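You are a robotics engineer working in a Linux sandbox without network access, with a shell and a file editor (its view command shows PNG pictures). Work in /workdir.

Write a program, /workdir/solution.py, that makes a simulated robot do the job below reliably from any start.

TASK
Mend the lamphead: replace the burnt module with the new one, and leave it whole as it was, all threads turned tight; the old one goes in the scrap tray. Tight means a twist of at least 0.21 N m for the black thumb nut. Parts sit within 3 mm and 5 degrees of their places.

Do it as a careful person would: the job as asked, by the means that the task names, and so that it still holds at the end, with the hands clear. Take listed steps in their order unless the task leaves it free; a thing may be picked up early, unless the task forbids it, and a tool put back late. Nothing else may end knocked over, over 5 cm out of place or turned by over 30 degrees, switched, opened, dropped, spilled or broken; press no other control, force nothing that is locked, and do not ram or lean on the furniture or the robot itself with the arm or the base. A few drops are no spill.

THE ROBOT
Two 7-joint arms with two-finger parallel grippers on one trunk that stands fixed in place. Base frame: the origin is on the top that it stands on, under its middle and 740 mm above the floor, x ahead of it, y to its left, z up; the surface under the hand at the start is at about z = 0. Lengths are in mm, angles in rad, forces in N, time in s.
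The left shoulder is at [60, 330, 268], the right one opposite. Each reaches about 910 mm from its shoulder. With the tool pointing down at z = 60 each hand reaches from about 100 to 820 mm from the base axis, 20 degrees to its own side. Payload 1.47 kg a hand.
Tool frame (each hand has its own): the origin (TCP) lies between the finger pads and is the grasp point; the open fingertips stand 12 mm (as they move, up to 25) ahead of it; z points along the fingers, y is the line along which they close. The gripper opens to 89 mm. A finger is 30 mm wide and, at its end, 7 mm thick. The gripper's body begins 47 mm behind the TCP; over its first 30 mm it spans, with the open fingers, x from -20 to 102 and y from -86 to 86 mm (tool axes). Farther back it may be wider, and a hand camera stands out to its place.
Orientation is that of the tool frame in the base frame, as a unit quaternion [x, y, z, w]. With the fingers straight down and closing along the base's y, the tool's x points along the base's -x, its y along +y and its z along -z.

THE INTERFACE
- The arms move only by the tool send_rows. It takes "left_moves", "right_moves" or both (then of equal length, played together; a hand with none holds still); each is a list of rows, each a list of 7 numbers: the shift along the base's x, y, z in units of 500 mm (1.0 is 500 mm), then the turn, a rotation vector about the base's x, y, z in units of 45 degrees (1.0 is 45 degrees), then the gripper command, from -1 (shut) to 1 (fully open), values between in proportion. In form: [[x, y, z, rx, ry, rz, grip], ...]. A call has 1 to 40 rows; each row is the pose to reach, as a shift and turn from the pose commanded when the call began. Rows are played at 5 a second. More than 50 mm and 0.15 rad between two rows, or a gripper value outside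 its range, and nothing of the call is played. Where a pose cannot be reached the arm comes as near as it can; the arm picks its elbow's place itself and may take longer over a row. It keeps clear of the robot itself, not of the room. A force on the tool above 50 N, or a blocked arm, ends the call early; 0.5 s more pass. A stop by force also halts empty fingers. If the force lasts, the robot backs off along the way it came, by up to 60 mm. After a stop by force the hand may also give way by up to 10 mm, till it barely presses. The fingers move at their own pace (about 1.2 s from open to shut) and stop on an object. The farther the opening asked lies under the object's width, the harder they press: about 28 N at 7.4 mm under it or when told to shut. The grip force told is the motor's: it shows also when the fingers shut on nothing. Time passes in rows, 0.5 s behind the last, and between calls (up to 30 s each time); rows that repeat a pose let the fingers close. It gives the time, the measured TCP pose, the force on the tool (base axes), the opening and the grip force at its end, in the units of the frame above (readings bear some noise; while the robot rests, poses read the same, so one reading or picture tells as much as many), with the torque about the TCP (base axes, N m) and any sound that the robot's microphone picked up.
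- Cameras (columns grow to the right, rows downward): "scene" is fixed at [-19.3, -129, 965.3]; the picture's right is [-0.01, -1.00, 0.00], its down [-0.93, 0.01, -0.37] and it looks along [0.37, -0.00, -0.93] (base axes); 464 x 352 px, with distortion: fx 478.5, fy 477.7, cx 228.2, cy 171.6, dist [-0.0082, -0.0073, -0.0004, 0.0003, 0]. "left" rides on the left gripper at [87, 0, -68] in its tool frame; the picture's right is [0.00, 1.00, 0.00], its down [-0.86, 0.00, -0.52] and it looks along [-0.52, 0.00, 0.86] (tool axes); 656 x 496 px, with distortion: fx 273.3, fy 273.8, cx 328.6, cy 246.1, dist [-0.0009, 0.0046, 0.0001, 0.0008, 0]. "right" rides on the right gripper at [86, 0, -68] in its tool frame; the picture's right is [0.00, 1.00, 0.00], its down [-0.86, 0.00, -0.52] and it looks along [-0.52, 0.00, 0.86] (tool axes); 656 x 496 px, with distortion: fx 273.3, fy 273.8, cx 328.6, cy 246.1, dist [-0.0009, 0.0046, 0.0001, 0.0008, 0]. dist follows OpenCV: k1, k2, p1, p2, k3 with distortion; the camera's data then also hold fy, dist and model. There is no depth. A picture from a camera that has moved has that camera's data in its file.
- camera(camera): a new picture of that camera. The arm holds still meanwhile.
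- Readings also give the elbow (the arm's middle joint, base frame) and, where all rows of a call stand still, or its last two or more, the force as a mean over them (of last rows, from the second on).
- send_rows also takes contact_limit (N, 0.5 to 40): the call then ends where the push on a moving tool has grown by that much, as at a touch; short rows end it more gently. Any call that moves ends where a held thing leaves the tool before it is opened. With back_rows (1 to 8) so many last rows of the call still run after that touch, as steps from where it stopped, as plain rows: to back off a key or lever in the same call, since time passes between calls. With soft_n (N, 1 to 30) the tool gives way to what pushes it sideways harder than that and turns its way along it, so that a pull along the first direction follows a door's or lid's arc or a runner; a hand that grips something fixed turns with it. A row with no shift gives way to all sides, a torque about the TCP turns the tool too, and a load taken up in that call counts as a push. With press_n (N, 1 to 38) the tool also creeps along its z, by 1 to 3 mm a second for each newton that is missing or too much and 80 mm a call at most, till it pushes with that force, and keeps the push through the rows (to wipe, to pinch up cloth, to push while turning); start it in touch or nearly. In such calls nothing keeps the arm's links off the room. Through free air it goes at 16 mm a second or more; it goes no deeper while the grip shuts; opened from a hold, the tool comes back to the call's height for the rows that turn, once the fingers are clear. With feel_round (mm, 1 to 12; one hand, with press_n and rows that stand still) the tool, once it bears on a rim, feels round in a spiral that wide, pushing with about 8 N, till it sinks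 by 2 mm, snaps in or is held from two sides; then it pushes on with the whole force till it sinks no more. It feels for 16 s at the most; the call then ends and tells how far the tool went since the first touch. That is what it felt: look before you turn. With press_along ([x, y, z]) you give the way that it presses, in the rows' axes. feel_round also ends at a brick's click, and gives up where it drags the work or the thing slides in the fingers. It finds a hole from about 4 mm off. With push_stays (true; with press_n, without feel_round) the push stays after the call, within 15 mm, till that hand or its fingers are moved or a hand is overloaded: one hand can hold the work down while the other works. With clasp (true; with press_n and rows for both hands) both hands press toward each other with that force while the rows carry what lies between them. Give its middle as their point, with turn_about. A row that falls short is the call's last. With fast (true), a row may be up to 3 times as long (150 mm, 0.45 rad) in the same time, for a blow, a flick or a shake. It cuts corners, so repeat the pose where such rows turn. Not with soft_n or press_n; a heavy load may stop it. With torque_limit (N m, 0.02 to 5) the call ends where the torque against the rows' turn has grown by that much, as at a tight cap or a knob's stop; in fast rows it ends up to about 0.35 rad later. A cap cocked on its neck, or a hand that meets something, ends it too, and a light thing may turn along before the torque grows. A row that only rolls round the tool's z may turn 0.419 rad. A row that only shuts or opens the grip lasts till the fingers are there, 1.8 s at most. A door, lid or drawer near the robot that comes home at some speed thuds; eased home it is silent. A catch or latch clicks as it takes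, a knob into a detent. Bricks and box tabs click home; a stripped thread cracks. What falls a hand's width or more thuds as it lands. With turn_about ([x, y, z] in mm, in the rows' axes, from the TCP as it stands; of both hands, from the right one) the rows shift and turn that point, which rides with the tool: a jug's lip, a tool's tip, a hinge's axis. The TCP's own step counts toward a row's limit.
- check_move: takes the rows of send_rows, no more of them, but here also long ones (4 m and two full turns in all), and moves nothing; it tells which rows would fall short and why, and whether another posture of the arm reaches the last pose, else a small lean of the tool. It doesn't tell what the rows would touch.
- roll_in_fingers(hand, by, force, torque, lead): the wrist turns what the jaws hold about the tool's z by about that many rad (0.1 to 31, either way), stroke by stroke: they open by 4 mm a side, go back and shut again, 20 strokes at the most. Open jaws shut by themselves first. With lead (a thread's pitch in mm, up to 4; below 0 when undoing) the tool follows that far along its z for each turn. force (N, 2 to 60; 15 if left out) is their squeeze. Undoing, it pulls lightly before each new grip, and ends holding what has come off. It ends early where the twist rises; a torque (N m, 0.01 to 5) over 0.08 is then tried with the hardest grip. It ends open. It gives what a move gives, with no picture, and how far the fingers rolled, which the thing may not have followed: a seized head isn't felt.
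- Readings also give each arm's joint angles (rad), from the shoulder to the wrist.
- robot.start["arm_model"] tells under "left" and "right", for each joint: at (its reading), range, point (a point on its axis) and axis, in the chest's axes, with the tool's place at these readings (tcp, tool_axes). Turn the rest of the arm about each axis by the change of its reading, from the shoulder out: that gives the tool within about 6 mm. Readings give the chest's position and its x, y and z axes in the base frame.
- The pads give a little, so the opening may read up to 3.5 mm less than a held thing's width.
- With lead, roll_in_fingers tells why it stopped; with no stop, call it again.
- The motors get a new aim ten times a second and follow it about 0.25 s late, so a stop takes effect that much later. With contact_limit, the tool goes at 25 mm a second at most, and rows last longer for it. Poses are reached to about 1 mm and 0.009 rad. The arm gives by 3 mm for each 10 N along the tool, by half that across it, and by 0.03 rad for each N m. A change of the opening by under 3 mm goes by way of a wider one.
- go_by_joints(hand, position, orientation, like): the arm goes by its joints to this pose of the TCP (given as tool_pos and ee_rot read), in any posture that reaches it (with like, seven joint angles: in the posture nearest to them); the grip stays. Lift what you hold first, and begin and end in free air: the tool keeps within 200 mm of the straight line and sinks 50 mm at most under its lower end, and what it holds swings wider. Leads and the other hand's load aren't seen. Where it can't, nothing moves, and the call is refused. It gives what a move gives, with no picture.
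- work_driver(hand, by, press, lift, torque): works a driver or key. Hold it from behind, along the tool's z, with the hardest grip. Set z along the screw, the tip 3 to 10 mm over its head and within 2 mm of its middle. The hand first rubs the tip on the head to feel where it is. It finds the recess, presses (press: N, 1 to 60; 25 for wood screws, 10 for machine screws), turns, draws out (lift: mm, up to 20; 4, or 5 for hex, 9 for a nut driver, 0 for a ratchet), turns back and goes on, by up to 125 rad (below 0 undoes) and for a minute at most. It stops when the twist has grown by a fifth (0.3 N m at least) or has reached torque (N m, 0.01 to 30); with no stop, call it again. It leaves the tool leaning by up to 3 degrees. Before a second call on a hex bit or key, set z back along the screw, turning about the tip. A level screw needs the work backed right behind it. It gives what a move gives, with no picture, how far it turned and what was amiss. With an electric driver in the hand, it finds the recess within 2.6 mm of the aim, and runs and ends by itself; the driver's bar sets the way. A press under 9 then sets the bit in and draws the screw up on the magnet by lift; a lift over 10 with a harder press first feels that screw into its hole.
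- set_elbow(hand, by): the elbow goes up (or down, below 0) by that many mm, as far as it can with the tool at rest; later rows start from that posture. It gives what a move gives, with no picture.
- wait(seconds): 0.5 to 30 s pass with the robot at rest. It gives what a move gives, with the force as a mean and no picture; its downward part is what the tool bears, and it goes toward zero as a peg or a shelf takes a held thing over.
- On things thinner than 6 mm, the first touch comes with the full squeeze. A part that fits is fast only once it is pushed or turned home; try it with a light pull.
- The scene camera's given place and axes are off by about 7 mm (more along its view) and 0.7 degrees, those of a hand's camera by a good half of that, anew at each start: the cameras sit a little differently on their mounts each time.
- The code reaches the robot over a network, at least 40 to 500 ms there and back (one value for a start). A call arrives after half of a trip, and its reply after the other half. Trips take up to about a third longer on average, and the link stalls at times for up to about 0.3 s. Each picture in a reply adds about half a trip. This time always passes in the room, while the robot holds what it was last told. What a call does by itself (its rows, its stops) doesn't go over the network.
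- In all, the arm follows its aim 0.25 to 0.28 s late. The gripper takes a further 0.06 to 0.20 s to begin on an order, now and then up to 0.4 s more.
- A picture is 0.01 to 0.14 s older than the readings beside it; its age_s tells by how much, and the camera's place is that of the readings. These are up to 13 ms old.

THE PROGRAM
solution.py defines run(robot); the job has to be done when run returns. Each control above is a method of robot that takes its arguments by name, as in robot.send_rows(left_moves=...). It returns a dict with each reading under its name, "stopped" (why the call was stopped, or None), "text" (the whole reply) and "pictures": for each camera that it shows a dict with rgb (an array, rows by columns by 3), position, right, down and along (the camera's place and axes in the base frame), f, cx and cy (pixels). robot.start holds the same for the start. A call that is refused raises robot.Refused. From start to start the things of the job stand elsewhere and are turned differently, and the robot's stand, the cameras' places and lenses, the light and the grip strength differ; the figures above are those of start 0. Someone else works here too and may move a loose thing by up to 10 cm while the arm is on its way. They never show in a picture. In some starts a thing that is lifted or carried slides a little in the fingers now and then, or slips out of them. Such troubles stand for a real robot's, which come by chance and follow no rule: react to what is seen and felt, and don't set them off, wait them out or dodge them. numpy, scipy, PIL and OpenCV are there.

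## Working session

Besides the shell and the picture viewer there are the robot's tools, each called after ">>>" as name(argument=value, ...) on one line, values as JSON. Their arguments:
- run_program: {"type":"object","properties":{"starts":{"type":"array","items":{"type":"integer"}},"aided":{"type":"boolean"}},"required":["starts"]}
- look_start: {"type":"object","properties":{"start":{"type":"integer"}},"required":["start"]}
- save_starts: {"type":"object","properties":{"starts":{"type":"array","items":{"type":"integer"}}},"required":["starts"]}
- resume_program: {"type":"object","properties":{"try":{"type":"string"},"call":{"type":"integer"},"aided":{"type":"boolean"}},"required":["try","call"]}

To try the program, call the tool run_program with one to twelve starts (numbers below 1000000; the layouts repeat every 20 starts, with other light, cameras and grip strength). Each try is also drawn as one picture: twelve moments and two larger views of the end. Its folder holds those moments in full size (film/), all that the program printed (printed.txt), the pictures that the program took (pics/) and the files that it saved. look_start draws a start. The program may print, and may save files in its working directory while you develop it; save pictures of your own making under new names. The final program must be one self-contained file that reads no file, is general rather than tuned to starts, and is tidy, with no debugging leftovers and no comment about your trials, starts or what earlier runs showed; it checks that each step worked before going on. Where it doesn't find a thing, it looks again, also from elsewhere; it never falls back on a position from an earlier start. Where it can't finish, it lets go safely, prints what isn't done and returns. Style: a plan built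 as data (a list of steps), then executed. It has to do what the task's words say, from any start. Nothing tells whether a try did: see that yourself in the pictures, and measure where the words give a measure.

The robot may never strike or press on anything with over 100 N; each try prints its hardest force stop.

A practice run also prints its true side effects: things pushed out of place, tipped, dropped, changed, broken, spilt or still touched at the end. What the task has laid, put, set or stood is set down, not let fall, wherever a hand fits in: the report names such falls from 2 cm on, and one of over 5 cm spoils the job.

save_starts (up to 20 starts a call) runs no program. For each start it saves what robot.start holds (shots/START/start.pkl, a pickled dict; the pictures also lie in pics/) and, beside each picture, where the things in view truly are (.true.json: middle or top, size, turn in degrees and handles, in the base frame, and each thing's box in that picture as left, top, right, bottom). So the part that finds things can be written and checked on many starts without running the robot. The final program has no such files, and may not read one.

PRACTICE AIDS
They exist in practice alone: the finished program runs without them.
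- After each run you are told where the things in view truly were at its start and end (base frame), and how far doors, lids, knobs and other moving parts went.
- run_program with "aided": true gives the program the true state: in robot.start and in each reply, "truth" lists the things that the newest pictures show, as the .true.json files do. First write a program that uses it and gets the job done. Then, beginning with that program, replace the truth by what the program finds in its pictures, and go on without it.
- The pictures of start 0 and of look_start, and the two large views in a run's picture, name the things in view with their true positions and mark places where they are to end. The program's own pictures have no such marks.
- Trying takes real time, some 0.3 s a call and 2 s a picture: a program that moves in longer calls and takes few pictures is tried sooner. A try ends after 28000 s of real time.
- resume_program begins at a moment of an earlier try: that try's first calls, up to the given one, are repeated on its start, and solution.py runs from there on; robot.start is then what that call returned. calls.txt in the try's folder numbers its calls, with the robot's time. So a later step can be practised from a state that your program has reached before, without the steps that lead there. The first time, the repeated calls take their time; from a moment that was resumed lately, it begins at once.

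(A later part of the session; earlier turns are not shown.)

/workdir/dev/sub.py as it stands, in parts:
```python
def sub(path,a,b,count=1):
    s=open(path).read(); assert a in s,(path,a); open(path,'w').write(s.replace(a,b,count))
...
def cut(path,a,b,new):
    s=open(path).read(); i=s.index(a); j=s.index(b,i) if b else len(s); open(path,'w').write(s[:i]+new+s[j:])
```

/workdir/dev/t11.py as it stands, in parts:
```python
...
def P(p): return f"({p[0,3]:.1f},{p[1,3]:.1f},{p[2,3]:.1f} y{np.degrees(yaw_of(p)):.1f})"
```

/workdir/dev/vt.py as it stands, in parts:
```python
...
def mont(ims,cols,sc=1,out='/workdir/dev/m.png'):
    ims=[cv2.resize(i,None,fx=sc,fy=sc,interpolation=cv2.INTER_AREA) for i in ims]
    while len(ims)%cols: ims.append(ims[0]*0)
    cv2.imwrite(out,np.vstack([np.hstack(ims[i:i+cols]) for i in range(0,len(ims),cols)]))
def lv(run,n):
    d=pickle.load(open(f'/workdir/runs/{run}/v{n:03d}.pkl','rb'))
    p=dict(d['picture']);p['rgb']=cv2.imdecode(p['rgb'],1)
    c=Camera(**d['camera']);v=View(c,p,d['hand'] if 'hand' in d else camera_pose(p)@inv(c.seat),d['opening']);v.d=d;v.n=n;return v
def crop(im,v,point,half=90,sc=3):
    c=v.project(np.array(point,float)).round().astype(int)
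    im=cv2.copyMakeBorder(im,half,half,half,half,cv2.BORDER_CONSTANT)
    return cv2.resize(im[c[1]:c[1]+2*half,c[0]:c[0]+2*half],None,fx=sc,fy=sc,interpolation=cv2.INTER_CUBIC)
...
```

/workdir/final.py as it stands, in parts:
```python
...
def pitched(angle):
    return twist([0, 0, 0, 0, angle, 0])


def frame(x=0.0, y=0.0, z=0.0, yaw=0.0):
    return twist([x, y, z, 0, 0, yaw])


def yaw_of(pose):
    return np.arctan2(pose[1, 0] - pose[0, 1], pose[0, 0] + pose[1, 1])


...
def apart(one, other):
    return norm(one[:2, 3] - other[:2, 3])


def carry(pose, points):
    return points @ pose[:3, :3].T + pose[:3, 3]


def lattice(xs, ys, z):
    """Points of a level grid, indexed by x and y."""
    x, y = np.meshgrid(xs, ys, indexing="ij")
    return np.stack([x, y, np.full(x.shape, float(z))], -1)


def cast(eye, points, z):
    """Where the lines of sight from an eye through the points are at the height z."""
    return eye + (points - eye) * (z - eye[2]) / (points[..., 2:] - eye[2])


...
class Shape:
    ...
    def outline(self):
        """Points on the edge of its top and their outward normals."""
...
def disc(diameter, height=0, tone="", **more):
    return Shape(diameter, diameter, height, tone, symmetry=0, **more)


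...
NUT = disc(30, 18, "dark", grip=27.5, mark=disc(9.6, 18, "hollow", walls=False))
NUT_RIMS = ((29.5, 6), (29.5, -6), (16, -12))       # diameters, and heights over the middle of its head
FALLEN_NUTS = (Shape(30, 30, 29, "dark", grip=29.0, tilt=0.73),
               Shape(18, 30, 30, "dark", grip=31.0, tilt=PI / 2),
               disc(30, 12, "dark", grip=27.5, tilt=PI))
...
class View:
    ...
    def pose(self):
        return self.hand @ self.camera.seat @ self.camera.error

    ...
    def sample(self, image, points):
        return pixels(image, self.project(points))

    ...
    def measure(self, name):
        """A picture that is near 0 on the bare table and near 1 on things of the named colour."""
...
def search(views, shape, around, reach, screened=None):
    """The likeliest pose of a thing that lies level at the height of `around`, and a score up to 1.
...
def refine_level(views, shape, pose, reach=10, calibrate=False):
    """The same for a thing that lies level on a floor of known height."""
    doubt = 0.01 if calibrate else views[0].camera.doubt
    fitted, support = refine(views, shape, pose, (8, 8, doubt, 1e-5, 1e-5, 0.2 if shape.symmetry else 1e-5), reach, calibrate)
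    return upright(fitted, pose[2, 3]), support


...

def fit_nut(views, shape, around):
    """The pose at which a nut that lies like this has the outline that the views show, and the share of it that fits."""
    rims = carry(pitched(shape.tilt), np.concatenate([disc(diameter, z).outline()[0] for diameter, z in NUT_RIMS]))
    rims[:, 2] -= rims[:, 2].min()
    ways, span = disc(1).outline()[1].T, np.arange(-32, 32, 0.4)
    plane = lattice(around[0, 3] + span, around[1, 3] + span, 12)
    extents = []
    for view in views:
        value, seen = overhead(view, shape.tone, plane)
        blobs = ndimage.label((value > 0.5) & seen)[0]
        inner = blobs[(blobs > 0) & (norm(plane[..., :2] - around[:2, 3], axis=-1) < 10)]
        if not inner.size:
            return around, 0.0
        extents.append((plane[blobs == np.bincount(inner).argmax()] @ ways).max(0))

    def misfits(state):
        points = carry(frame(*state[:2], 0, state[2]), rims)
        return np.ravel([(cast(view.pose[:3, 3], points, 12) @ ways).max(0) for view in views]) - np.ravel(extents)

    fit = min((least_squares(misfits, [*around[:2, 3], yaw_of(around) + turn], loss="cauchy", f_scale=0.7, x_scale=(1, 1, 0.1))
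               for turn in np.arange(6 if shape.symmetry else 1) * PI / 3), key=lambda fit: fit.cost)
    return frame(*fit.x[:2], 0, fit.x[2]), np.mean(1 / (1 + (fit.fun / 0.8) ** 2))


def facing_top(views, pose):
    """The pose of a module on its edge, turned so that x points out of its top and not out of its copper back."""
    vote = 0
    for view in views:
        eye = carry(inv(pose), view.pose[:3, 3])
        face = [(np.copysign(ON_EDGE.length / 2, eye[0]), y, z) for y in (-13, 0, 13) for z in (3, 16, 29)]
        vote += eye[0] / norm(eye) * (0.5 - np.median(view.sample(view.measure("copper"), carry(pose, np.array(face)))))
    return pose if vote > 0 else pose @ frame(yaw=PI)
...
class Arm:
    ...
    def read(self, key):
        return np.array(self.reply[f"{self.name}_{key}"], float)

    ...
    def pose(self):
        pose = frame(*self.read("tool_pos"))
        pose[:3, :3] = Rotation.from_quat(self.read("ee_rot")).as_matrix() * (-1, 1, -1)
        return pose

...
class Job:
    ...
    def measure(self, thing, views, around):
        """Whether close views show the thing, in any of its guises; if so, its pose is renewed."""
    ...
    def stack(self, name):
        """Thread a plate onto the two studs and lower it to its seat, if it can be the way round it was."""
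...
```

```bash
cd /workdir; cat dev/src_027/{a_geometry,b_vision,c_arm,d_bench,e_job}.py > solution.py; cat dev/debug.py; echo ------; cat dev/t11.py; echo -----; cat dev/t17.py; echo -----; cat dev/x_drop.py; echo -----; cat dev/x_turn.py; echo ----; cat dev/sub.py dev/lg.sh; ls runs | tr '\n' ' '; df -h /workdir | tail -1
```

```text
# ================================================================ development logging
import pickle as _pk, time as _tm, sys as _sys, traceback as _tb
_LOG = open("log.txt", "w")
_STATE = {"n": 0, "job": None, "t": 0}
def _log(*a):
    print(f"[{_STATE['t']:.0f}]", *a, file=_LOG); _LOG.flush()
def _p(pose):
    if pose is None: return "None"
    lean = np.degrees(gap(np.eye(4), frame(yaw=-yaw_of(pose)) @ pose)[3:5])
    return f"({pose[0,3]:.1f},{pose[1,3]:.1f},{pose[2,3]:.1f} y{np.degrees(yaw_of(pose)):.1f} l{lean[0]:.1f},{lean[1]:.1f})"
def _fmt(x):
    if isinstance(x, np.ndarray) and x.shape == (4, 4): return _p(x)
    if isinstance(x, (Thing, Arm)): return x.name
    if isinstance(x, Shape): return x.tone
    if isinstance(x, View): return f"view{x.n}"
    if isinstance(x, (float, np.floating)): return f"{x:.2f}"
    if isinstance(x, (tuple, list)) and len(x) < 4: return "[" + " ".join(map(_fmt, x)) + "]"
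    if isinstance(x, (str, int, bool, np.bool_)) or x is None: return str(x)[:200]
    return "."
def _trace(owner, name):
    f = owner[name] if isinstance(owner, dict) else getattr(owner, name)
    def g(*a, **k):
        try: r = f(*a, **k)
        except Trouble as e: r = e
        extra = ""
        if a and isinstance(a[0], Arm):
            m = a[0]; _STATE["t"] = m.reply["time_s"]
            extra = f" @{_p(m.pose)} op{m.opening} F{m.read('ft_force').tolist()} j{m.read('joint angles').round(1).tolist()}" + (f" STOP {m.reply['stopped'][:140]}" if m.reply["stopped"] else "")
            if name == "move": a = (a[0], a[-1])
        if name == "check_hold": extra = " hold" + _p(a[1].hold)
        if isinstance(r, Trouble):
            _log(name, *[_fmt(x) for x in a], "-> TROUBLE", extra, a[0].reply["text"][-300:].replace("\n", "|") if "short" in str(r) and isinstance(a[0], Arm) else ""); raise r
        if name == "measure": extra = _p(a[1].pose) + a[1].shape.tone
        if name != "search" or len(a[0]) > 1 or r[1] > 0.35: _log(name, *[_fmt(x) for x in a], "->", _fmt(r), extra)
        return r
    if isinstance(owner, dict): owner[name] = g
    else: setattr(owner, name, g)
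for _n in ("move", "roll", "set_fingers", "raise_elbow"): _trace(Arm, _n)
for _n in ("check_hold", "nest_brightness", "lies_in_tray", "over_tray_floor", "measure", "check_rest"): _trace(Job, _n)
for _n in ("refine", "find_leaflet", "search"): _trace(globals(), _n)
def _look(self):
    o = self.robot.camera(camera=self.name)
    v = View(self.camera, o["pictures"][self.name], self.pose, self.opening)
    _STATE["n"] += 1; v.n = _STATE["n"]
    pic = dict(o["pictures"][self.name]); pic["rgb"] = cv2.imencode(".png", pic["rgb"])[1]
    _pk.dump({"picture": pic, "hand": v.hand, "opening": self.opening, "camera": vars(self.camera), "truth": o.get("truth"), "hold": self.hold if self.load else None,
              "load": self.load and self.load.name}, open(f"v{v.n:03d}.pkl", "wb"))
    near = [f"{t['name']}{t['centre']}y{t['yaw']}t{t['tilt']}" for t in o.get("truth") or [] if "centre" in t and (t["tilt"] > 3 or np.hypot(*(np.array(t["centre"][:2]) - v.hand[:2, 3])) < 130 and not (t["centre"][2] in (51, 64, 77, 84, 85, 99) and abs(t["centre"][0] % 50 - 25) > 22 and v.hand[2, 3] > 0))]
    _log("look", self.name, v.n, _p(v.hand), *near)
    return v
Arm.look = _look
def _can(self, poses):
    try: t = self.robot.check_move(**self.rows(self.pose, poses))["text"]
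    except self.robot.Refused as e: t = "fall short REFUSED " + str(e)
    if "fall short" in t: _log("  no way", self.name, _p(poses[-1]), len(poses), t[:170])
    return "fall short" not in t
Arm.can_follow = _can
def attempt(robot, what, action, *arguments):
    _log("=====", what)
    try:
        action(*arguments)
    except (Trouble, robot.Refused) as trouble:
        _STATE["prints"] = _STATE.get("prints", 0) + 1
        if _STATE.get("last") != str(trouble) and _STATE["prints"] < 9: print(f"[{_STATE['t']:.0f}] {what}: {str(trouble)[:130]}")
        _STATE["last"] = str(trouble); _log("!!!!!", what, trouble)
        if "slipped" in str(trouble):
            j = arguments[0] if arguments else action.__self__
            for m in j.arms:
                if m.pose[2, 3] < 300:
                    _log("   slip at", _p(m.pose), m.opening, m.reply["stopped"], [m.reply[k] for k in m.reply if "sound" in k])
                    for t in j.things.values():
                        if t.place == "lost": _log("   lost", t.name, _p(t.pose))
        return False
    if what == "measure the lamphead":
        j = arguments[0]; _log("camera", gap(np.eye(4), j.main.camera.error).round(4), _p(j.bench.lamp))
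    return True
_run = run
def run(robot):
    try: _run(robot)
    except Exception as e:
        _log(_tb.format_exc()); print("CRASH", repr(e), _tb.extract_tb(e.__traceback__)[-1][1:3])
------
import sys
__name__='x'
exec(open('/workdir/dev/t10.py').read())
exec("def lv"+open('/workdir/dev/vt.py').read().split("def lv")[1])
exec("def draw"+open('/workdir/dev/vt.py').read().split("def draw")[1].split("def lv")[0])
def P(p): return f"({p[0,3]:.1f},{p[1,3]:.1f},{p[2,3]:.1f} y{np.degrees(yaw_of(p)):.1f})"
-----
exec(open('/workdir/dev/t11.py').read())
import inspect,re
src=open('/workdir/final.py').read(); src=src[src.index('def fit_nut'):src.index('def facing_top')]
cases=[('027_start46',(57,58,59),405.6,-407.3,1),('027_start46',(70,71,72),418.5,-529,1),('027_start46',(74,75,76),414.1,-534,0),
('021_start5',(22,23,24),226,-446,3),('021_start5',(82,83,84),308.2,-349.1,1),('021_start3',(22,23,24),231,51,3)]
V=[[lv(R,n) for n in ns] for R,ns,*_ in cases]
for thr in (0.6,0.7,0.8):
  for NUT_RIMS in (((29.5, 6), (29.5, -6), (16, -12)),((29,5.8),(29,-5.8),(16,-12))):
    exec(src.replace('value, seen = overhead(view, shape.tone, plane)','value, seen = view.sample(view.measure("dark"), plane), view.sample(view.clear, plane) > 0.99').replace('value > 0.5',f'value > {thr}'))
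    print(thr,NUT_RIMS[0],' | '.join(' '.join(('*' if j==k else '')+f"{fit_nut(vs,s,frame(x,y))[1]:.2f}"[1:] for j,s in enumerate((NUT,*FALLEN_NUTS))) for vs,(_,_,x,y,k) in zip(V,cases)))
# typical level of the nut in the measure, over many runs
for f in sorted(glob.glob('/workdir/runs/02[23]_*/log.txt')):
    m=re.search(r'refine \[view(\d+)\] dark \S+ \S+.*?False -> \[\(([-\d.]+),([-\d.]+),-?0\.0',open(f).read())
    v=lv(f.split('/')[-2],int(m[1])); p=frame(float(m[2]),float(m[3]))
    top=v.sample(v.measure('dark'),carry(p,disc(22,18).outline()[0])); side=v.sample(v.measure('dark'),carry(p@frame(yaw=yaw_of(v.hand)),np.array([(-15,0,9),(-15,0,7.5),(-17,0,0)])))
    print(f.split('/')[-2][9:],f"top {top.min():.2f} side",side.round(2),end='; ')
-----

_go = Arm.go
_COUNT = {}
_DROPS = {("first nut", 2), ("second nut", 1), ("burnt module", 1), ("new module", 1)}
def _drop_go(self, *waypoints, **manner):
    if self.load and len(waypoints) > 4 and apart(waypoints[0], waypoints[-1]) > 40:
        k = _COUNT[self.load.name] = _COUNT.get(self.load.name, 0) + 1
        if (self.load.name, k) in _DROPS:
            rng = np.random.default_rng(int(abs(self.pose[0, 3]) * 1000))
            n = int(rng.uniform(0.15, 1.0) * len(waypoints))
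            _go(self, *waypoints[:n + 1], **manner)
            print(f"[{_STATE['t']:.0f}] DROP", self.load.name, _p(self.pose @ self.hold))
            self.set_fingers(self.opening + 8); self.set_fingers(0); self.check_load()
    _go(self, *waypoints, **manner)
Arm.go = _drop_go
-----

def _topple(j):
    t = j.things["new module"]
    j.find(t, j.main)
    if t.shape is MODULE:
        t.shape = FACE_DOWN
        j.turn_over(t)
        j.find(t, j.main)
    print("after first", t.shape.tone, _p(t.pose))
    if t.shape is ON_EDGE:
        t.pose = t.pose @ frame(yaw=PI)
        j.turn_over(t)
    print("after second", t.shape.tone, _p(t.pose))
def _right(j):
    t = j.things["new module"]
    j.fetch(t, j.main)
    print("held", t.shape.tone, _p(j.main.hold))
    j.lay_aside(j.main, j.main)
PLAN[3:] = [("topple", _topple), ("right", _right)]
ATTEMPTS = 3
----
def sub(path,a,b,count=1):
    s=open(path).read(); assert a in s,(path,a); open(path,'w').write(s.replace(a,b,count))
G,V,A,B,J,D=['/workdir/'+p for p in ('src/a_geometry.py','src/b_vision.py','src/c_arm.py','src/d_bench.py','src/e_job.py','dev/debug.py')]
def cut(path,a,b,new):
    s=open(path).read(); i=s.index(a); j=s.index(b,i) if b else len(s); open(path,'w').write(s[:i]+new+s[j:])
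#!/bin/bash
# lg.sh run from to : compact log
awk -v a=$2 -v b=$3 '{t=substr($1,2,length($1)-2)+0; if(t>=a&&t<=b)print}' /workdir/runs/$1/log.txt | sed -E 's/ j\[[^]]*\]//; s/stopped in row [0-9]+ \((left|right) hand\): the force on the tool changed by as much as was asked; the commanded pose now lies on the row.s line, as far along as the tool got/TOUCH/; s/ STOP .*//; s/ l-?0\.0,-?0\.0//g; s/(left|right) //; s/black thumb nut/nut/g; s/\.0([],y])/\1/g' | cut -c1-${4:-200}
002_start0 003_start0 004_start0 005_start0 006_start0 007_start0 008_start0 009_start0 010_start0 011_start0 012_start1 012_start5 012_start9 013_start0 013_start1 013_start13 013_start14 013_start2 013_start3 013_start4 013_start5 013_start6 013_start7 013_start8 013_start9 014_start0 014_start2 014_start9 015_start1 015_start12 015_start16 015_start19 015_start2 015_start3 015_start4 015_start5 015_start6 015_start7 015_start8 015_start9 016_start1 016_start12 016_start16 016_start19 016_start2 016_start3 016_start4 016_start5 016_start6 016_start7 016_start8 016_start9 017_start0 017_start1 017_start16 017_start19 017_start2 017_start4 017_start5 017_start6 017_start7 017_start8 018_start1 018_start10 018_start11 018_start13 018_start14 018_start15 018_start16 018_start17 018_start18 018_start4 019_start0 019_start1 019_start3 019_start9 020_start0 020_start12 020_start19 020_start2 020_start3 020_start5 020_start7 020_start9 021_start0 021_start1 021_start12 021_start2 021_start3 021_start5 021_start7 021_start9 022_start20 022_start22 022_start23 022_start25 022_start26 022_start27 022_start28 022_start29 022_start32 022_start39 023_start21 023_start24 023_start30 023_start31 023_start33 023_start34 023_start35 023_start36 023_start37 023_start38 023_start42 023_start43 024_start12 024_start2 025_start2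 026_start102 026_start40 026_start41 026_start44 026_start45 026_start46 026_start47 026_start48 026_start49 026_start50 026_start51 026_start52 027_start46 027_start48 028_start48 /dev/vda        252G  6.2G   75G   8% /
```

```bash
cd /workdir; cat dev/t10.py; sed -n 1,60p dev/vt.py; cat dev/t16.py
```

```text
import pickle,sys,time,json,glob
exec(open('/workdir/final.py').read())
B=pickle.load(open('/workdir/dev/bare.pkl','rb'))
class R:
    class Refused(Exception): pass
    def __init__(s,start): s.start=start
class FA(Arm):
    def can_follow(s,p): return True
    def go(s,*w,**k):
        s.p=w[-1]; s.path+= [x for x in w] if s.load else []
        if s.load: s.load.pose=s.p@s.hold
    pose=property(lambda s:s.p)
    opening=56
    elbow_sags=False
    def read(s,k): return np.r_[np.zeros(6),-s.side*s.winding(s.p)]
def setup(s):
    bare,lf,sc=B[s]
    st=pickle.load(open(f'/workdir/shots/{s}/start.pkl','rb'))
    T=json.load(open(glob.glob(f'/workdir/shots/{s}/pics/*scene.true.json')[0]));T=T if isinstance(T,list) else T['things']
    j=Job(R(st));b=j.bench
    for a in j.arms: a.__class__=FA;a.p=a.parking;a.path=[]
    g=lambda n,f=lambda t:True:[frame(*t['centre'][:2],0,np.radians(t['yaw'])) for t in T if n in t['name'] and f(t)][0]
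    b.set_lamp(frame(*g('hood')[:2,3],0,-PI/2));j.things['scrap tray'].pose=g('tray');j.things['new module'].pose=g('module',lambda t:t['centre'][2]<20)
    back = GROUND[bare.mean(1) > 0.2, 0, 0].max(initial=600)
    b.fixtures=[(frame(back+500),WALL),(lf,LEAFLET)];b.bare=bare|(b.heights(GROUND,30)>0)
    j.main,j.helper=sorted(j.arms,key=lambda a:apart(a.shoulder,b.lamp)+0.1*apart(a.shoulder,j.things['new module'].pose))
    return j,b,j.main
if __name__=='__main__':
  ims=[]
  for s in B:
    j,b,a=setup(s)
    paths=[];t0=time.time();j.choose_rest()
    for n in ('first nut','second nut','hood','lens plate','reflector'):
        t=j.things[n];sh=t.shape
        h=a.handy([t.pose@frame(z=sh.grip-UNDERCUT*sh.is_plate,yaw=k) for k in sh.turns()])[0]
        a.p=h;a.take_up(t);a.go(raised(h,112-t.pose[2,3]));a.path=[]
        if sh is NUT:
            hands = a.handy([b.rest_for(t) @ frame(yaw=turn) @ inv(a.hold) for turn in NUT.turns()])
            hands = [hand for hand in hands if b.is_clear(hand, NUT.width + 24, [t])][:4]
        else: hands=b.spots(a,a)
        sp=j.reach(a,hands,'x',20)@a.hold
        paths.append([p@a.hold for p in a.path]);t.pose=sp;t.place='table';a.load=None
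    H=b.heights(GROUND,0);im=np.full(H.shape+(3,),230,np.uint8);im[~b.bare|(off_robot(GROUND)<0)]=80;im[H>0]=(160,120,60);im[H>28]=(60,60,160)
    im=cv2.resize(im,None,fx=2,fy=2,interpolation=0)
    for P in paths:
        for p in P: cv2.circle(im,(int((p[1,3]+800)/2.5),int(p[0,3]/2.5)),1,(0,160,0) if p[2,3]<45 else (0,0,0) if p[2,3]<130 else (255,0,255),-1)
    im=np.ascontiguousarray(im[:270,30:560][::-1,::-1]);cv2.putText(im,f"{s} {a.name} {time.time()-t0:.0f}s",(3,20),0,0.6,(0,160,0),2)
    ims.append(cv2.copyMakeBorder(im,1,1,1,1,0,value=(0,255,255)))
  cv2.imwrite('/workdir/dev/m.png',np.vstack([np.hstack(ims[i:i+3]) for i in range(0,12,3)]))
import sys,pickle,time
exec(open('/workdir/src/a_geometry.py').read()+open('/workdir/src/b_vision.py').read())
def handpose(r,n):
    p=frame(*r[n+'_tool_pos']);p[:3,:3]=Rotation.from_quat(r[n+'_ee_rot']).as_matrix()*[-1,1,-1];return p
def cams(s):
    d=pickle.load(open(f'/workdir/shots/{s}/start.pkl','rb'))
    return {n:Camera(inv(handpose(d,n))@camera_pose(d['pictures'][n])) for n in ('left','right')}
def mk(o,C):
    if isinstance(o,str): o=pickle.load(open(o,'rb'))
    n=list(o['pictures'])[0];v=View(C[n],o['pictures'][n],camera_pose(o['pictures'][n])@inv(C[n].seat),o.get('reading',{n+'_opening':89})[n+'_opening']);v.o=o;v.n=n;return v
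def survey(s,run='013'):
    C=cams(s);V=[mk(o,C) for o in pickle.load(open(f'/workdir/runs/{run}_start{s}/survey.pkl','rb')) if o['cam']!='scene']
    for n in C: C[n].learn_table([v for v in V if v.n==n])
    return C,V
def tr(views,name,low=None):
    T=[t for v in views for t in v.o['truth'] if t['name']==name and (low is None or (t['centre'][2]<20)==low)]
    return [frame(*t['centre'][:2],t['foot_top_z'][0],np.radians(t['yaw'])) for t in T]
def err(p,t,sym=PI):
    g=gap(t,p);return f"{g[0]:.2f} {g[1]:.2f} {g[2]:.2f} yaw {np.degrees(wrap(yaw_of(p)-yaw_of(t),sym or 1e-9)):.2f}"
def draw(v,shape=None,pose=None,mask=True):
    im=v.rgb.astype(np.uint8)[:,:,::-1].copy()
    if mask: im[cv2.morphologyEx(v.clear,cv2.MORPH_GRADIENT,np.ones((2,2)))>0]=(0,255,255)
    if shape is not None:
        P,f,a,c=edges(v,shape,pose,3)
        for q in v.project(carry(pose,shape.outline()[0])): cv2.circle(im,tuple(int(k) for k in q.round()),0,(0,0,255))
        for q in f: cv2.circle(im,tuple(int(k) for k in q.round()),1,(0,255,0))
    return im
def mont(ims,cols,sc=1,out='/workdir/dev/m.png'):
    ims=[cv2.resize(i,None,fx=sc,fy=sc,interpolation=cv2.INTER_AREA) for i in ims]
    while len(ims)%cols: ims.append(ims[0]*0)
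    cv2.imwrite(out,np.vstack([np.hstack(ims[i:i+cols]) for i in range(0,len(ims),cols)]))
def lv(run,n):
    d=pickle.load(open(f'/workdir/runs/{run}/v{n:03d}.pkl','rb'))
    p=dict(d['picture']);p['rgb']=cv2.imdecode(p['rgb'],1)
    c=Camera(**d['camera']);v=View(c,p,d['hand'] if 'hand' in d else camera_pose(p)@inv(c.seat),d['opening']);v.d=d;v.n=n;return v
def crop(im,v,point,half=90,sc=3):
    c=v.project(np.array(point,float)).round().astype(int)
    im=cv2.copyMakeBorder(im,half,half,half,half,cv2.BORDER_CONSTANT)
    return cv2.resize(im[c[1]:c[1]+2*half,c[0]:c[0]+2*half],None,fx=sc,fy=sc,interpolation=cv2.INTER_CUBIC)
def grey(v,name): return cv2.cvtColor((np.clip(v.measure(name)*0.7+0.2,0,1)*255).astype(np.uint8),cv2.COLOR_GRAY2BGR)
exec(open('/workdir/dev/t11.py').read())
cases=[('027_start46',(57,58,59),405.6,-407.3,1),('027_start46',(70,71,72),418.5,-529,1),('027_start46',(74,75,76),414.1,-534,0),
('021_start5',(22,23,24),226,-446,3),('021_start5',(82,83,84),308.2,-349.1,1),('021_start3',(22,23,24),231,51,3)]
ims=[]
for R,ns,x,y,k in cases:
    vs=[lv(R,n) for n in ns]; s=(NUT,*FALLEN_NUTS)[k]
    q,su=fit_nut(vs,s,frame(x,y))
    rims = carry(pitched(s.tilt), np.concatenate([disc(d, z).outline()[0] for d, z in NUT_RIMS])); rims[:, 2] -= rims[:, 2].min()
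    for v in vs:
        half,sc=26,5; c=v.project(q[:3,3]+(0,0,12)).round()
        g=grey(v,'dark'); g[...,2]=np.where(v.measure('dark')>0.5,g[...,2],g[...,2]//3)
        im=crop(g,v,q[:3,3]+(0,0,12),half,sc)
        for p in v.project(carry(q,rims)): cv2.circle(im,tuple(int(k) for k in ((p-c+half+0.5)*sc).round()),1,(0,0,255),-1)
        ims.append(im)
mont(ims,6)
```

```bash
cd /workdir; cat > dev/t18.py <<'EOF'
exec(open('/workdir/dev/t11.py').read())
cases=[('027_start46',(57,58,59),405.6,-407.3,1),('027_start46',(70,71,72),418.5,-529,1),('027_start46',(74,75,76),414.1,-534,0),
('021_start5',(22,23,24),226,-446,3),('021_start5',(82,83,84),308.2,-349.1,1),('021_start3',(22,23,24),231,51,3)]
ims=[]
for R,ns,x,y,k in cases:
    for n in ns:
        v=lv(R,n); im=np.clip((v.rgb[...,::-1]/255.)**0.6*255,0,255).astype(np.uint8)
        ims.append(crop(im,v,(x,y,12),30,4))
mont(ims,6)
EOF
python3 dev/t18.py
```

```text
(no output)
```

View /workdir/dev/m.png

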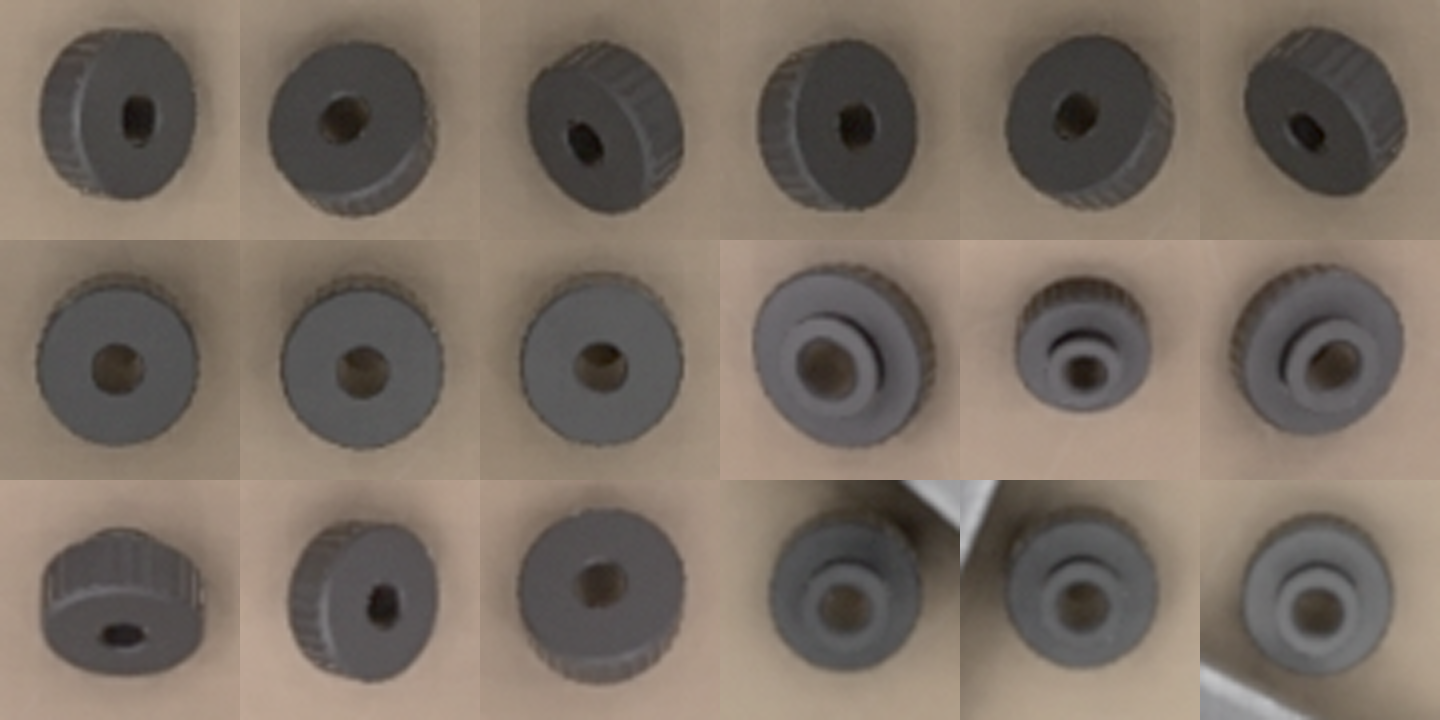

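```bash
cd /workdir; cat > /tmp/e1.py <<'EOF'
exec(open('/workdir/dev/sub.py').read())
sub(G,'NUT_RIMS = ((29.5, 6), (29.5, -6), (16, -12))       # diameters, and heights over the middle of its head',
 'NUT_RIMS = ((29, 5.8), (29, -5.8), (16, -12))       # diameters, and heights over the middle of its head')
cut(V,'def fit_nut','def facing_top','''def fit_nut(views, shape, around):
    """The pose at which a nut that lies like this has the outline and the bore that the views show, and the share that fits."""
    rims = carry(pitched(shape.tilt), np.array([disc(diameter, z).outline()[0] for diameter, z in NUT_RIMS]))
    rims[..., 2] -= rims[..., 2].min()
    ways, span = disc(1).outline()[1].T, np.arange(-32, 32, 0.4)
    plane = lattice(around[0, 3] + span, around[1, 3] + span, 12)
    extents = []
    for view in views:
        blobs = ndimage.label(ndimage.binary_fill_holes(view.sample(view.measure(shape.tone), plane) > 0.6))[0]
        inner = blobs[(blobs > 0) & (norm(plane[..., :2] - around[:2, 3], axis=-1) < 10)]
        if not inner.size:
            return around, 0.0
        blob = blobs == np.bincount(inner).argmax()
        blue = ndimage.gaussian_filter(view.sample(view.rgb[..., 2].astype(float), plane), 5)
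        bore = plane[ndimage.minimum_position(blue, ndimage.distance_transform_edt(blob) > 14)]
        extents.append(np.r_[(plane[blob] @ ways).max(0), bore @ ways])

    def misfits(state):
        points, modelled = carry(frame(*state[:2], 0, state[2]), rims), []
        for eye in (view.pose[:3, 3] for view in views):
            bore = min(points.mean(1), key=lambda middle: norm(middle - eye))
            modelled.append(np.r_[(cast(eye, points, 12) @ ways).max((0, 1)), cast(eye, bore, 12) @ ways])
        return np.ravel(modelled) - np.ravel(extents)

    starts = [[*around[:2, 3], yaw_of(around) + turn] for turn in np.arange(6 if shape.symmetry else 1) * PI / 3]
    fit = min((least_squares(misfits, start, loss="cauchy", f_scale=0.7, x_scale=(1, 1, 0.1)) for start in starts),
              key=lambda fit: fit.cost)
    return frame(*fit.x[:2], 0, fit.x[2]), np.mean(1 / (1 + (fit.fun / 0.8) ** 2))


''')
EOF
python3 /tmp/e1.py; cat src/*.py > final.py
cat > dev/t19.py <<'EOF'
exec(open('/workdir/dev/t11.py').read())
import re
cases=[('027_start46',(57,58,59),405.6,-407.3,1),('027_start46',(62,63,64),405.6,-407.3,1),('027_start46',(70,71,72),418.5,-529,1),('027_start46',(74,75,76),414.1,-534,0),
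('021_start5',(22,23,24),226,-446,3),('021_start5',(82,83,84),308.2,-349.1,1),('021_start3',(22,23,24),231,51,3)]
for R,ns,x,y,k in cases:
    vs=[lv(R,n) for n in ns]; t0=time.time()
    F=[fit_nut(vs,s,frame(x,y)) for s in (NUT,*FALLEN_NUTS)]
    print(R,' '.join(('*' if j==k else '')+f"{f[1]:.2f}" for j,f in enumerate(F)),P(F[k][0]),f'{time.time()-t0:.1f}s','single:',[' '.join(('*' if j==k else '')+f"{fit_nut([v],s,frame(x,y))[1]:.2f}"[1:] for j,s in enumerate((NUT,*FALLEN_NUTS))) for v in vs])
    print('    upright hole refine', [f"{refine_level(w,NUT,F[0][0])[1]:.2f}" for w in [vs]+[[v] for v in vs]], [t['centre']+[t['yaw'],t['tilt']] for t in vs[0].d['truth'] or [] if 'nut' in t['name'] and np.hypot(t['centre'][0]-x,t['centre'][1]-y)<30])
for f in sorted(glob.glob('/workdir/runs/02[23]_*/log.txt')):
    m=re.search(r'refine \[view(\d+)\] dark \S+ \S+.*?False -> \[\(([-\d.]+),([-\d.]+),-?0\.0',open(f).read())
    v=lv(f.split('/')[-2],int(m[1])); p=frame(float(m[2]),float(m[3]))
    F=[fit_nut([v],s,p) for s in (NUT,*FALLEN_NUTS)]
    print(f.split('/')[-2][9:],' '.join(f"{q[1]:.2f}"[1:] for q in F),f"d{apart(F[0][0],p):.1f}",end='; ')
EOF
python3 dev/t19.py
```

```text
027_start46 0.60 *0.78 0.40 0.58 (405.0,-405.8,0.0 y9.0) 0.6s single: ['.49 *.84 .64 .40', '.64 *.80 .59 .59', '.61 *.92 .60 .61']
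    upright hole refine ['0.82', '0.84', '1.00', '0.59'] []
027_start46 0.56 *0.79 0.35 0.54 (405.1,-405.8,0.0 y7.3) 0.5s single: ['.63 *.78 .64 .58', '.63 *.83 .60 .59', '.61 *.93 .60 .60']
    upright hole refine ['0.80', '0.88', '1.00', '0.59'] []
027_start46 0.61 *0.81 0.39 0.59 (417.3,-529.9,0.0 y4.9) 0.6s single: ['.51 *.87 .64 .57', '.63 *.83 .60 .58', '.63 *.89 .28 .65']
    upright hole refine ['0.79', '1.00', '1.00', '0.56'] []
027_start46 *0.79 0.49 0.31 0.62 (414.0,-534.1,0.0 y-90.0) 0.6s single: ['*.92 .61 .34 .71', '*.90 .61 .60 .73', '*.80 .64 .39 .61']
    upright hole refine ['1.00', '1.00', '1.00', '1.00'] []
021_start5 0.52 0.50 0.20 *0.81 (225.7,-446.4,0.0 y11.3) 0.4s single: ['.62 .78 .34 *.89', '.59 .74 .25 *.95', '.63 .79 .35 *.95']
    upright hole refine ['0.94', '1.00', '1.00', '1.00'] [[226.0, -446.0, 9.0, 109.0, 180]]
021_start5 0.58 *0.81 0.41 0.59 (309.0,-349.8,0.0 y-91.4) 0.5s single: ['.60 *.89 .52 .71', '.59 *.91 .65 .47', '.64 *.83 .59 .38']
    upright hole refine ['0.74', '0.66', '0.69', '1.00'] [[308.0, -348.0, 12.0, -157.0, 42]]
021_start3 0.24 0.23 0.37 *0.32 (231.4,50.5,0.0 y-0.0) 0.4s single: ['.52 .52 .52 *.52', '.52 .54 .52 *.17', '.58 .60 .56 *.66']
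    upright hole refine ['1.00', '1.00', '1.00', '1.00'] [[231.0, 51.0, 9.0, -9.0, 180]]
20 .79 .73 .35 .64 d0.3; 22 .85 .71 .31 .64 d0.2; 23 .85 .72 .32 .63 d0.4; 25 .77 .75 .32 .66 d0.2; 26 .82 .74 .30 .63 d0.5; 27 .89 .72 .30 .62 d0.2; 28 .84 .69 .30 .67 d0.4; 29 .95 .66 .32 .60 d0.2; 32 .88 .71 .37 .61 d0.4; 39 .86 .73 .33 .63 d0.3; 21 .77 .66 .27 .67 d0.3; 24 .84 .72 .34 .63 d0.3; 30 .75 .68 .29 .69 d0.2; 31 .84 .73 .34 .64 d0.2; 33 .79 .68 .30 .71 d0.4; 34 .72 .70 .33 .71 d0.2; 35 .82 .71 .31 .66 d0.3; 36 .77 .67 .35 .66 d0.2; 37 .81 .70 .30 .70 d0.3; 38 .74 .70 .32 .71 d0.1; 42 .82 .74 .31 .66 d0.0; 43 .85 .72 .32 .63 d0.4; 
```

```bash
cd /workdir; cat > dev/t20.py <<'EOF'
exec(open('/workdir/dev/t11.py').read())
cases=[('021_start3',(22,23,24),231,51,3),('027_start46',(57,58,59),405.6,-407.3,1),('021_start5',(22,23,24),226,-446,3)]
ims=[]
for R,ns,x,y,k in cases:
    for n in ns:
        v=lv(R,n); span=np.arange(-32,32,.4); plane=lattice(x+span,y+span,12)
        rgb=np.stack([v.sample(v.rgb[...,c].astype(float),plane) for c in (2,1,0)],-1)
        d=v.sample(v.measure('dark'),plane); c=v.sample(v.measure('metal'),plane)
        g=lambda a: cv2.cvtColor((np.clip(a,0,1)*255).astype(np.uint8),cv2.COLOR_GRAY2BGR)
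        D=g(d); D[d<0.6,2]=0; C=g(c*0.66+.33); C[c<0.2,2]=0
        ims.append(np.vstack([((rgb/255)**.6*255).astype(np.uint8),D,C]))
mont(ims,9)
EOF
python3 dev/t20.py
```

```text
(no output)
```

View /workdir/dev/m.png

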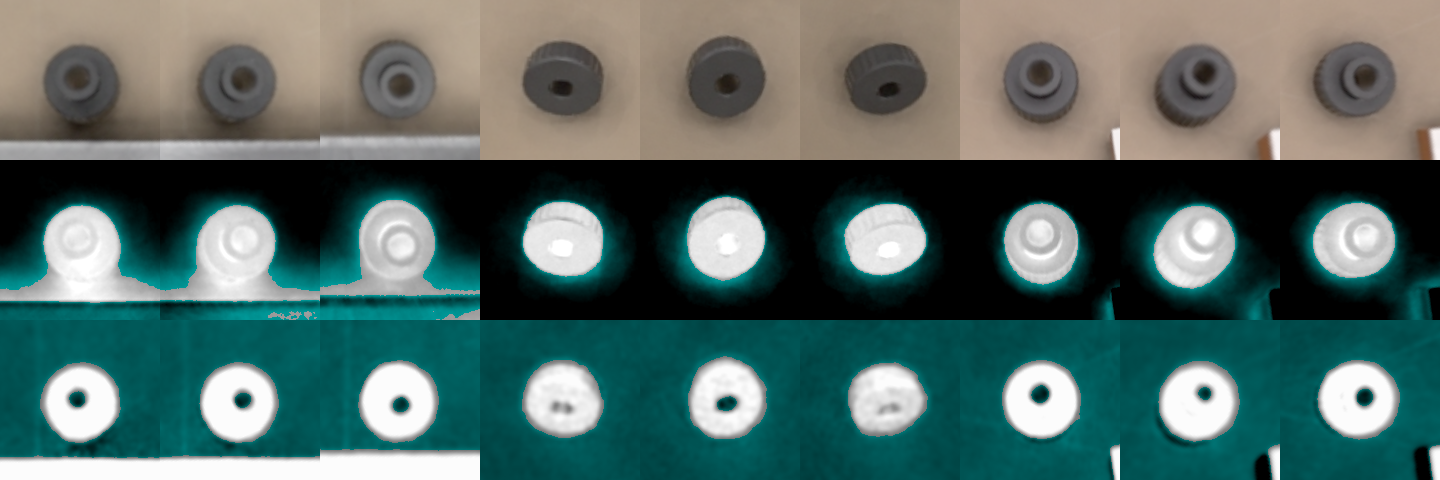

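```bash
cd /workdir; cat > /tmp/e2.py <<'EOF'
exec(open('/workdir/dev/sub.py').read())
cut(V,'        blobs = ndimage.label(ndimage.binary_fill_holes(view.sample','        blue = ndimage','''        dark = view.sample(view.measure("dark"), plane) > 0.6
        blobs = ndimage.label(dark & (view.sample(view.measure("metal"), plane) > 0.35))[0]
        inner = blobs[(blobs > 0) & (norm(plane[..., :2] - around[:2, 3], axis=-1) < 12)]
        if not inner.size:
            return around, 0.0
        blob = ndimage.binary_fill_holes(dark & (ndimage.distance_transform_edt(blobs != np.bincount(inner).argmax()) < 10))
''')
EOF
python3 /tmp/e2.py; cat src/*.py > final.py; python3 dev/t19.py | grep -v 'upright hole'
```

```text
027_start46 0.60 *0.78 0.40 0.58 (405.0,-405.8,0.0 y9.0) 0.7s single: ['.49 *.84 .64 .40', '.64 *.80 .59 .59', '.61 *.92 .60 .61']
027_start46 0.56 *0.79 0.35 0.54 (405.1,-405.8,0.0 y7.3) 0.8s single: ['.63 *.78 .64 .58', '.63 *.83 .60 .59', '.61 *.93 .60 .60']
027_start46 0.61 *0.81 0.39 0.59 (417.3,-529.9,0.0 y4.9) 0.7s single: ['.51 *.87 .64 .57', '.63 *.83 .60 .58', '.63 *.89 .28 .65']
027_start46 *0.79 0.49 0.31 0.62 (414.0,-534.1,0.0 y-90.0) 0.7s single: ['*.92 .61 .34 .71', '*.90 .61 .60 .73', '*.80 .64 .39 .61']
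021_start5 0.52 0.50 0.20 *0.81 (225.7,-446.4,0.0 y11.3) 0.9s single: ['.62 .78 .34 *.89', '.59 .74 .24 *.94', '.63 .79 .35 *.95']
021_start5 0.58 *0.81 0.41 0.59 (309.0,-349.8,0.0 y-91.4) 0.7s single: ['.60 *.89 .52 .71', '.59 *.91 .65 .47', '.64 *.83 .59 .38']
021_start3 0.58 0.55 0.41 *0.72 (231.6,50.5,0.0 y-0.0) 0.8s single: ['.61 .67 .56 *.76', '.62 .66 .58 *.75', '.65 .70 .63 *.77']
20 .86 .64 .29 .60 d0.1; 22 .90 .64 .31 .60 d0.1; 23 .91 .66 .31 .61 d0.3; 25 .86 .68 .31 .60 d0.1; 26 .90 .67 .32 .60 d0.3; 27 .93 .65 .34 .60 d0.1; 28 .93 .66 .33 .60 d0.3; 29 .96 .65 .33 .60 d0.2; 32 .92 .67 .34 .60 d0.4; 39 .92 .67 .34 .61 d0.2; 21 .87 .65 .29 .60 d0.2; 24 .88 .66 .32 .61 d0.2; 30 .84 .65 .38 .62 d0.1; 31 .90 .65 .31 .61 d0.1; 33 .88 .67 .31 .61 d0.2; 34 .81 .65 .28 .62 d0.1; 35 .89 .65 .30 .60 d0.1; 36 .88 .68 .33 .61 d0.1; 37 .88 .67 .33 .62 d0.2; 38 .83 .66 .40 .61 d0.2; 42 .89 .68 .32 .62 d0.1; 43 .92 .64 .30 .59 d0.3; 
```

```bash
cd /workdir; for d in runs/01[5-9]_* runs/02*; do if [ -f $d/log.txt ]; then if ! grep -q DROP $d/printed.txt 2>/dev/null; then grep -h -A4 '!!!!!.*slipped' $d/log.txt | grep -E 'slipped|lost' | sed "s|^|${d#runs/} |" | cut -c1-150; fi; else grep -h slipped $d/printed.txt 2>/dev/null | sed "s|^|${d#runs/} |"; fi; done | head -70; echo; python3 - <<'EOF'
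import glob,re,numpy as np
for f in sorted(glob.glob('/workdir/runs/02[237]_*/log.txt')):
    J=np.array([eval(m) for m in re.findall(r' j(\[[^]]*\])',open(f).read())])
    print(f.split('/')[-2][9:],f"{abs(J[:,2]).max():.1f}/{np.mean(abs(J[:,2])>1.7):.2f}",end='  ')
EOF
```

```text
016_start16 [549] !!!!! take the hood off the hood slipped out of the fingers
016_start16 [549]    lost hood (160.5,125.9,81.6 y-113.5 l-0.2,-0.6)
016_start2 [532] !!!!! take the hood off the hood slipped out of the fingers
016_start2 [532]    lost hood (317.6,235.1,92.7 y-44.0 l-0.3,0.3)
016_start2 [552] !!!!! take the lens plate off the lens plate slipped out of the fingers
016_start2 [552]    lost lens plate (297.1,213.7,119.4 y-67.2 l-0.5,-0.4)
016_start4 [556] !!!!! take the hood off the hood slipped out of the fingers
016_start4 [556]    lost hood (181.1,-20.0,36.4 y-119.8 l-0.1,0.2)
016_start4 [801] !!!!! put the lens plate back the lens plate slipped out of the fingers
016_start4 [801]    lost lens plate (305.9,-314.8,119.3 y-133.0 l-0.2,-0.1)
017_start16 [851] !!!!! put the hood back the hood slipped out of the fingers
017_start16 [851]    lost hood (249.6,0.7,119.6 y-89.9 l0.1,-0.2)
017_start4 [760] !!!!! set the new module in the new module slipped out of the fingers
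017_start4 [760]    lost new module (299.4,-241.6,75.9 y0.1 l0.0,-0.0)
018_start1 [979] !!!!! put the hood back the hood slipped out of the fingers
018_start1 [979]    lost hood (243.7,-547.5,35.9 y160.2 l0.2,-0.1)
018_start10 [852] !!!!! put the lens plate back the lens plate slipped out of the fingers
018_start10 [852]    lost lens plate (419.0,-329.8,36.5 y-100.8 l0.1,-0.4)
022_start23 [859] !!!!! put the hood back the hood slipped out of the fingers
022_start23 [859]    lost hood (291.6,258.0,102.9 y-89.7 l0.4,0.1)
026_start102 put the reflector back: the reflector slipped out of the fingers
026_start102 put the lens plate back: the lens plate slipped out of the fingers
026_start40 set the new module in: the new module slipped out of the fingers
027_start46 [900] !!!!! screw the first nut on the first nut slipped out of the fingers
027_start46 [900]    lost first nut (372.8,-340.1,36.5 y153.6 l-0.2,0.1)
027_start48 [641] !!!!! take the lens plate off the lens plate slipped out of the fingers
027_start48 [641]    lost lens plate (200.1,-150.1,112.2 y-89.8 l0.1,0.1)

20 1.1/0.00  22 3.1/0.30  23 1.3/0.00  25 2.1/0.01  26 2.1/0.02  27 1.5/0.00  28 1.5/0.00  29 1.2/0.00  32 1.1/0.00  39 1.2/0.00  21 2.3/0.09  24 1.3/0.00  30 1.2/0.00  31 2.1/0.01  33 2.7/0.42  34 2.7/0.43  35 1.1/0.00  36 1.5/0.00  37 2.1/0.03  38 2.3/0.04  42 1.2/0.00  43 1.1/0.00  46 2.3/0.05  48 1.1/0.00  
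```

```bash
cd /workdir; grep -E 'camera|measure |look .* (4[3-7]|5[5-9]) |lost ' runs/027_start48/log.txt | cut -c1-170; dev/lg.sh 027_start48 560 640 | grep -E 'refine' | tail -3; echo; grep -E 'camera|measure |lost ' runs/018_start10/log.txt runs/018_start18/log.txt | cut -c1-190; grep -E 'measure (lens|refl|hood)' runs/0{16,17,19,20,21,22,23}*/log.txt | cut -c1-190
```

```text
[69] ===== measure the lamphead
[144] camera [-1.2534 -1.2947  0.8127 -0.0058  0.0033  0.0055] (200.0,-149.9,0.0 y-90.0 l0.0,0.0)
[641]    lost lens plate (200.1,-150.1,112.2 y-89.8 l0.1,0.1)
[680] measure . lens plate [view25 view26 view27] (234.8,-139.5,65.0 y-90.2 l0.0,0.0) -> False (200.1,-150.1,112.2 y-89.8 l0.1,0.1)glass
[722] measure . lens plate [view29 view30 view31] (188.8,-135.5,95.0 y-90.2 l0.0,0.0) -> False (200.1,-150.1,112.2 y-89.8 l0.1,0.1)glass
[764] measure . lens plate [view33 view34 view35] (272.8,-381.5,95.0 y-60.3 l0.0,0.0) -> False (200.1,-150.1,112.2 y-89.8 l0.1,0.1)glass
[798] measure . lens plate [view37 view38 view39] (420.8,-5.5,65.0 y-90.2 l0.0,0.0) -> False (200.1,-150.1,112.2 y-89.8 l0.1,0.1)glass
[846] look right 43 (285.7,-485.7,194.5 y-112.2 l-0.1,0.1)
[846] measure . lens plate [view41 view42 view43] (258.8,-441.5,65.0 y-60.3 l0.0,0.0) -> False (200.1,-150.1,112.2 y-89.8 l0.1,0.1)glass
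[856] look right 44 (209.0,-134.7,300.1 y-133.6 l-0.3,-0.0)
[868] look right 45 (314.4,-427.8,194.8 y61.8 l0.2,-0.3)
[880] look right 46 (292.8,-473.7,194.9 y-109.3 l-0.1,0.2)
[887] look right 47 (281.1,-437.1,194.7 y148.0 l0.1,-0.1)
[887] measure . lens plate [view45 view46 view47] (280.8,-439.5,65.0 y-64.5 l0.0,0.0) -> True (280.5,-514.0,9.4 y-60.9 l0.5,-5.0)glass
[938] measure . lens plate [view49 view50 view51] (291.1,-511.4,35.0 y-57.0 l0.0,0.0) -> False (280.5,-514.0,9.4 y-60.9 l0.5,-5.0)glass
[981] look right 55 (167.3,-781.8,165.4 y-156.3 l-0.1,0.1)
[981] measure . lens plate [view53 view54 view55] (95.1,-771.4,35.0 y-1.4 l0.0,0.0) -> False (280.5,-514.0,9.4 y-60.9 l0.5,-5.0)glass
[988] look right 56 (263.1,-495.2,260.3 y134.8 l0.1,0.0)
[995] look right 57 (423.3,-262.2,225.3 y94.6 l-0.1,-0.2)
[1007] look right 58 (430.7,-311.9,223.5 y-76.1 l-0.1,-0.1)
[1014] look right 59 (400.5,-287.8,225.4 y-179.0 l0.0,0.3)
[1014] measure . lens plate [view57 view58 view59] (425.1,-287.4,95.0 y-86.8 l0.0,0.0) -> True (213.9,-182.1,1.3 y-89.1 l-10.9,-1.0)glass
[615] refine [view22] purple (280,-520,46.1 y120.3 l0.2,0.0) . -> [(280.1,-520,40.1 y120.2 l0.2,0.1) 1.00] 
[615] refine [view22] purple (280,-520,36.1 y120.3 l0.2,0.0) . -> [(280.1,-520,40.1 y120.2 l0.2,0.1) 1.00] 
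[622] refine [view23] purple (278.3,-518,0.0 y119.8) . 10 False -> [(280.5,-520.1,-0.0 y119.9) 1.00] 

runs/018_start10/log.txt:[77] ===== measure the lamphead
runs/018_start10/log.txt:[154] camera [ 1.7595e+00  5.4130e-01 -4.8745e+00 -2.7000e-03  2.7000e-03  2.2000e-03] (250.1,-99.9,0.0 y-89.9 l0.0,0.0)
runs/018_start10/log.txt:[852]    lost lens plate (419.0,-329.8,36.5 y-100.8 l0.1,-0.4)
runs/018_start10/log.txt:[892] measure . lens plate [view45 view46 view47] (429.7,-343.1,35.0 y-101.1 l0.0,0.0) -> True (421.8,-344.8,9.4 y-102.7 l1.0,0.4)glass
runs/018_start18/log.txt:[73] ===== measure the lamphead
runs/018_start18/log.txt:[142] camera [ 2.2570e-01  7.8864e+00 -1.0962e+00  4.0000e-04  4.0000e-04  8.0000e-04] (200.0,-50.0,0.0 y-90.1 l0.0,0.0)
runs/018_start18/log.txt:[845] measure . lens plate [view45 view46 view47] (207.5,-506.2,0.0 y-90.3 l0.0,0.0) -> True (207.5,-507.2,0.0 y-89.6 l0.0,0.0)glass
```

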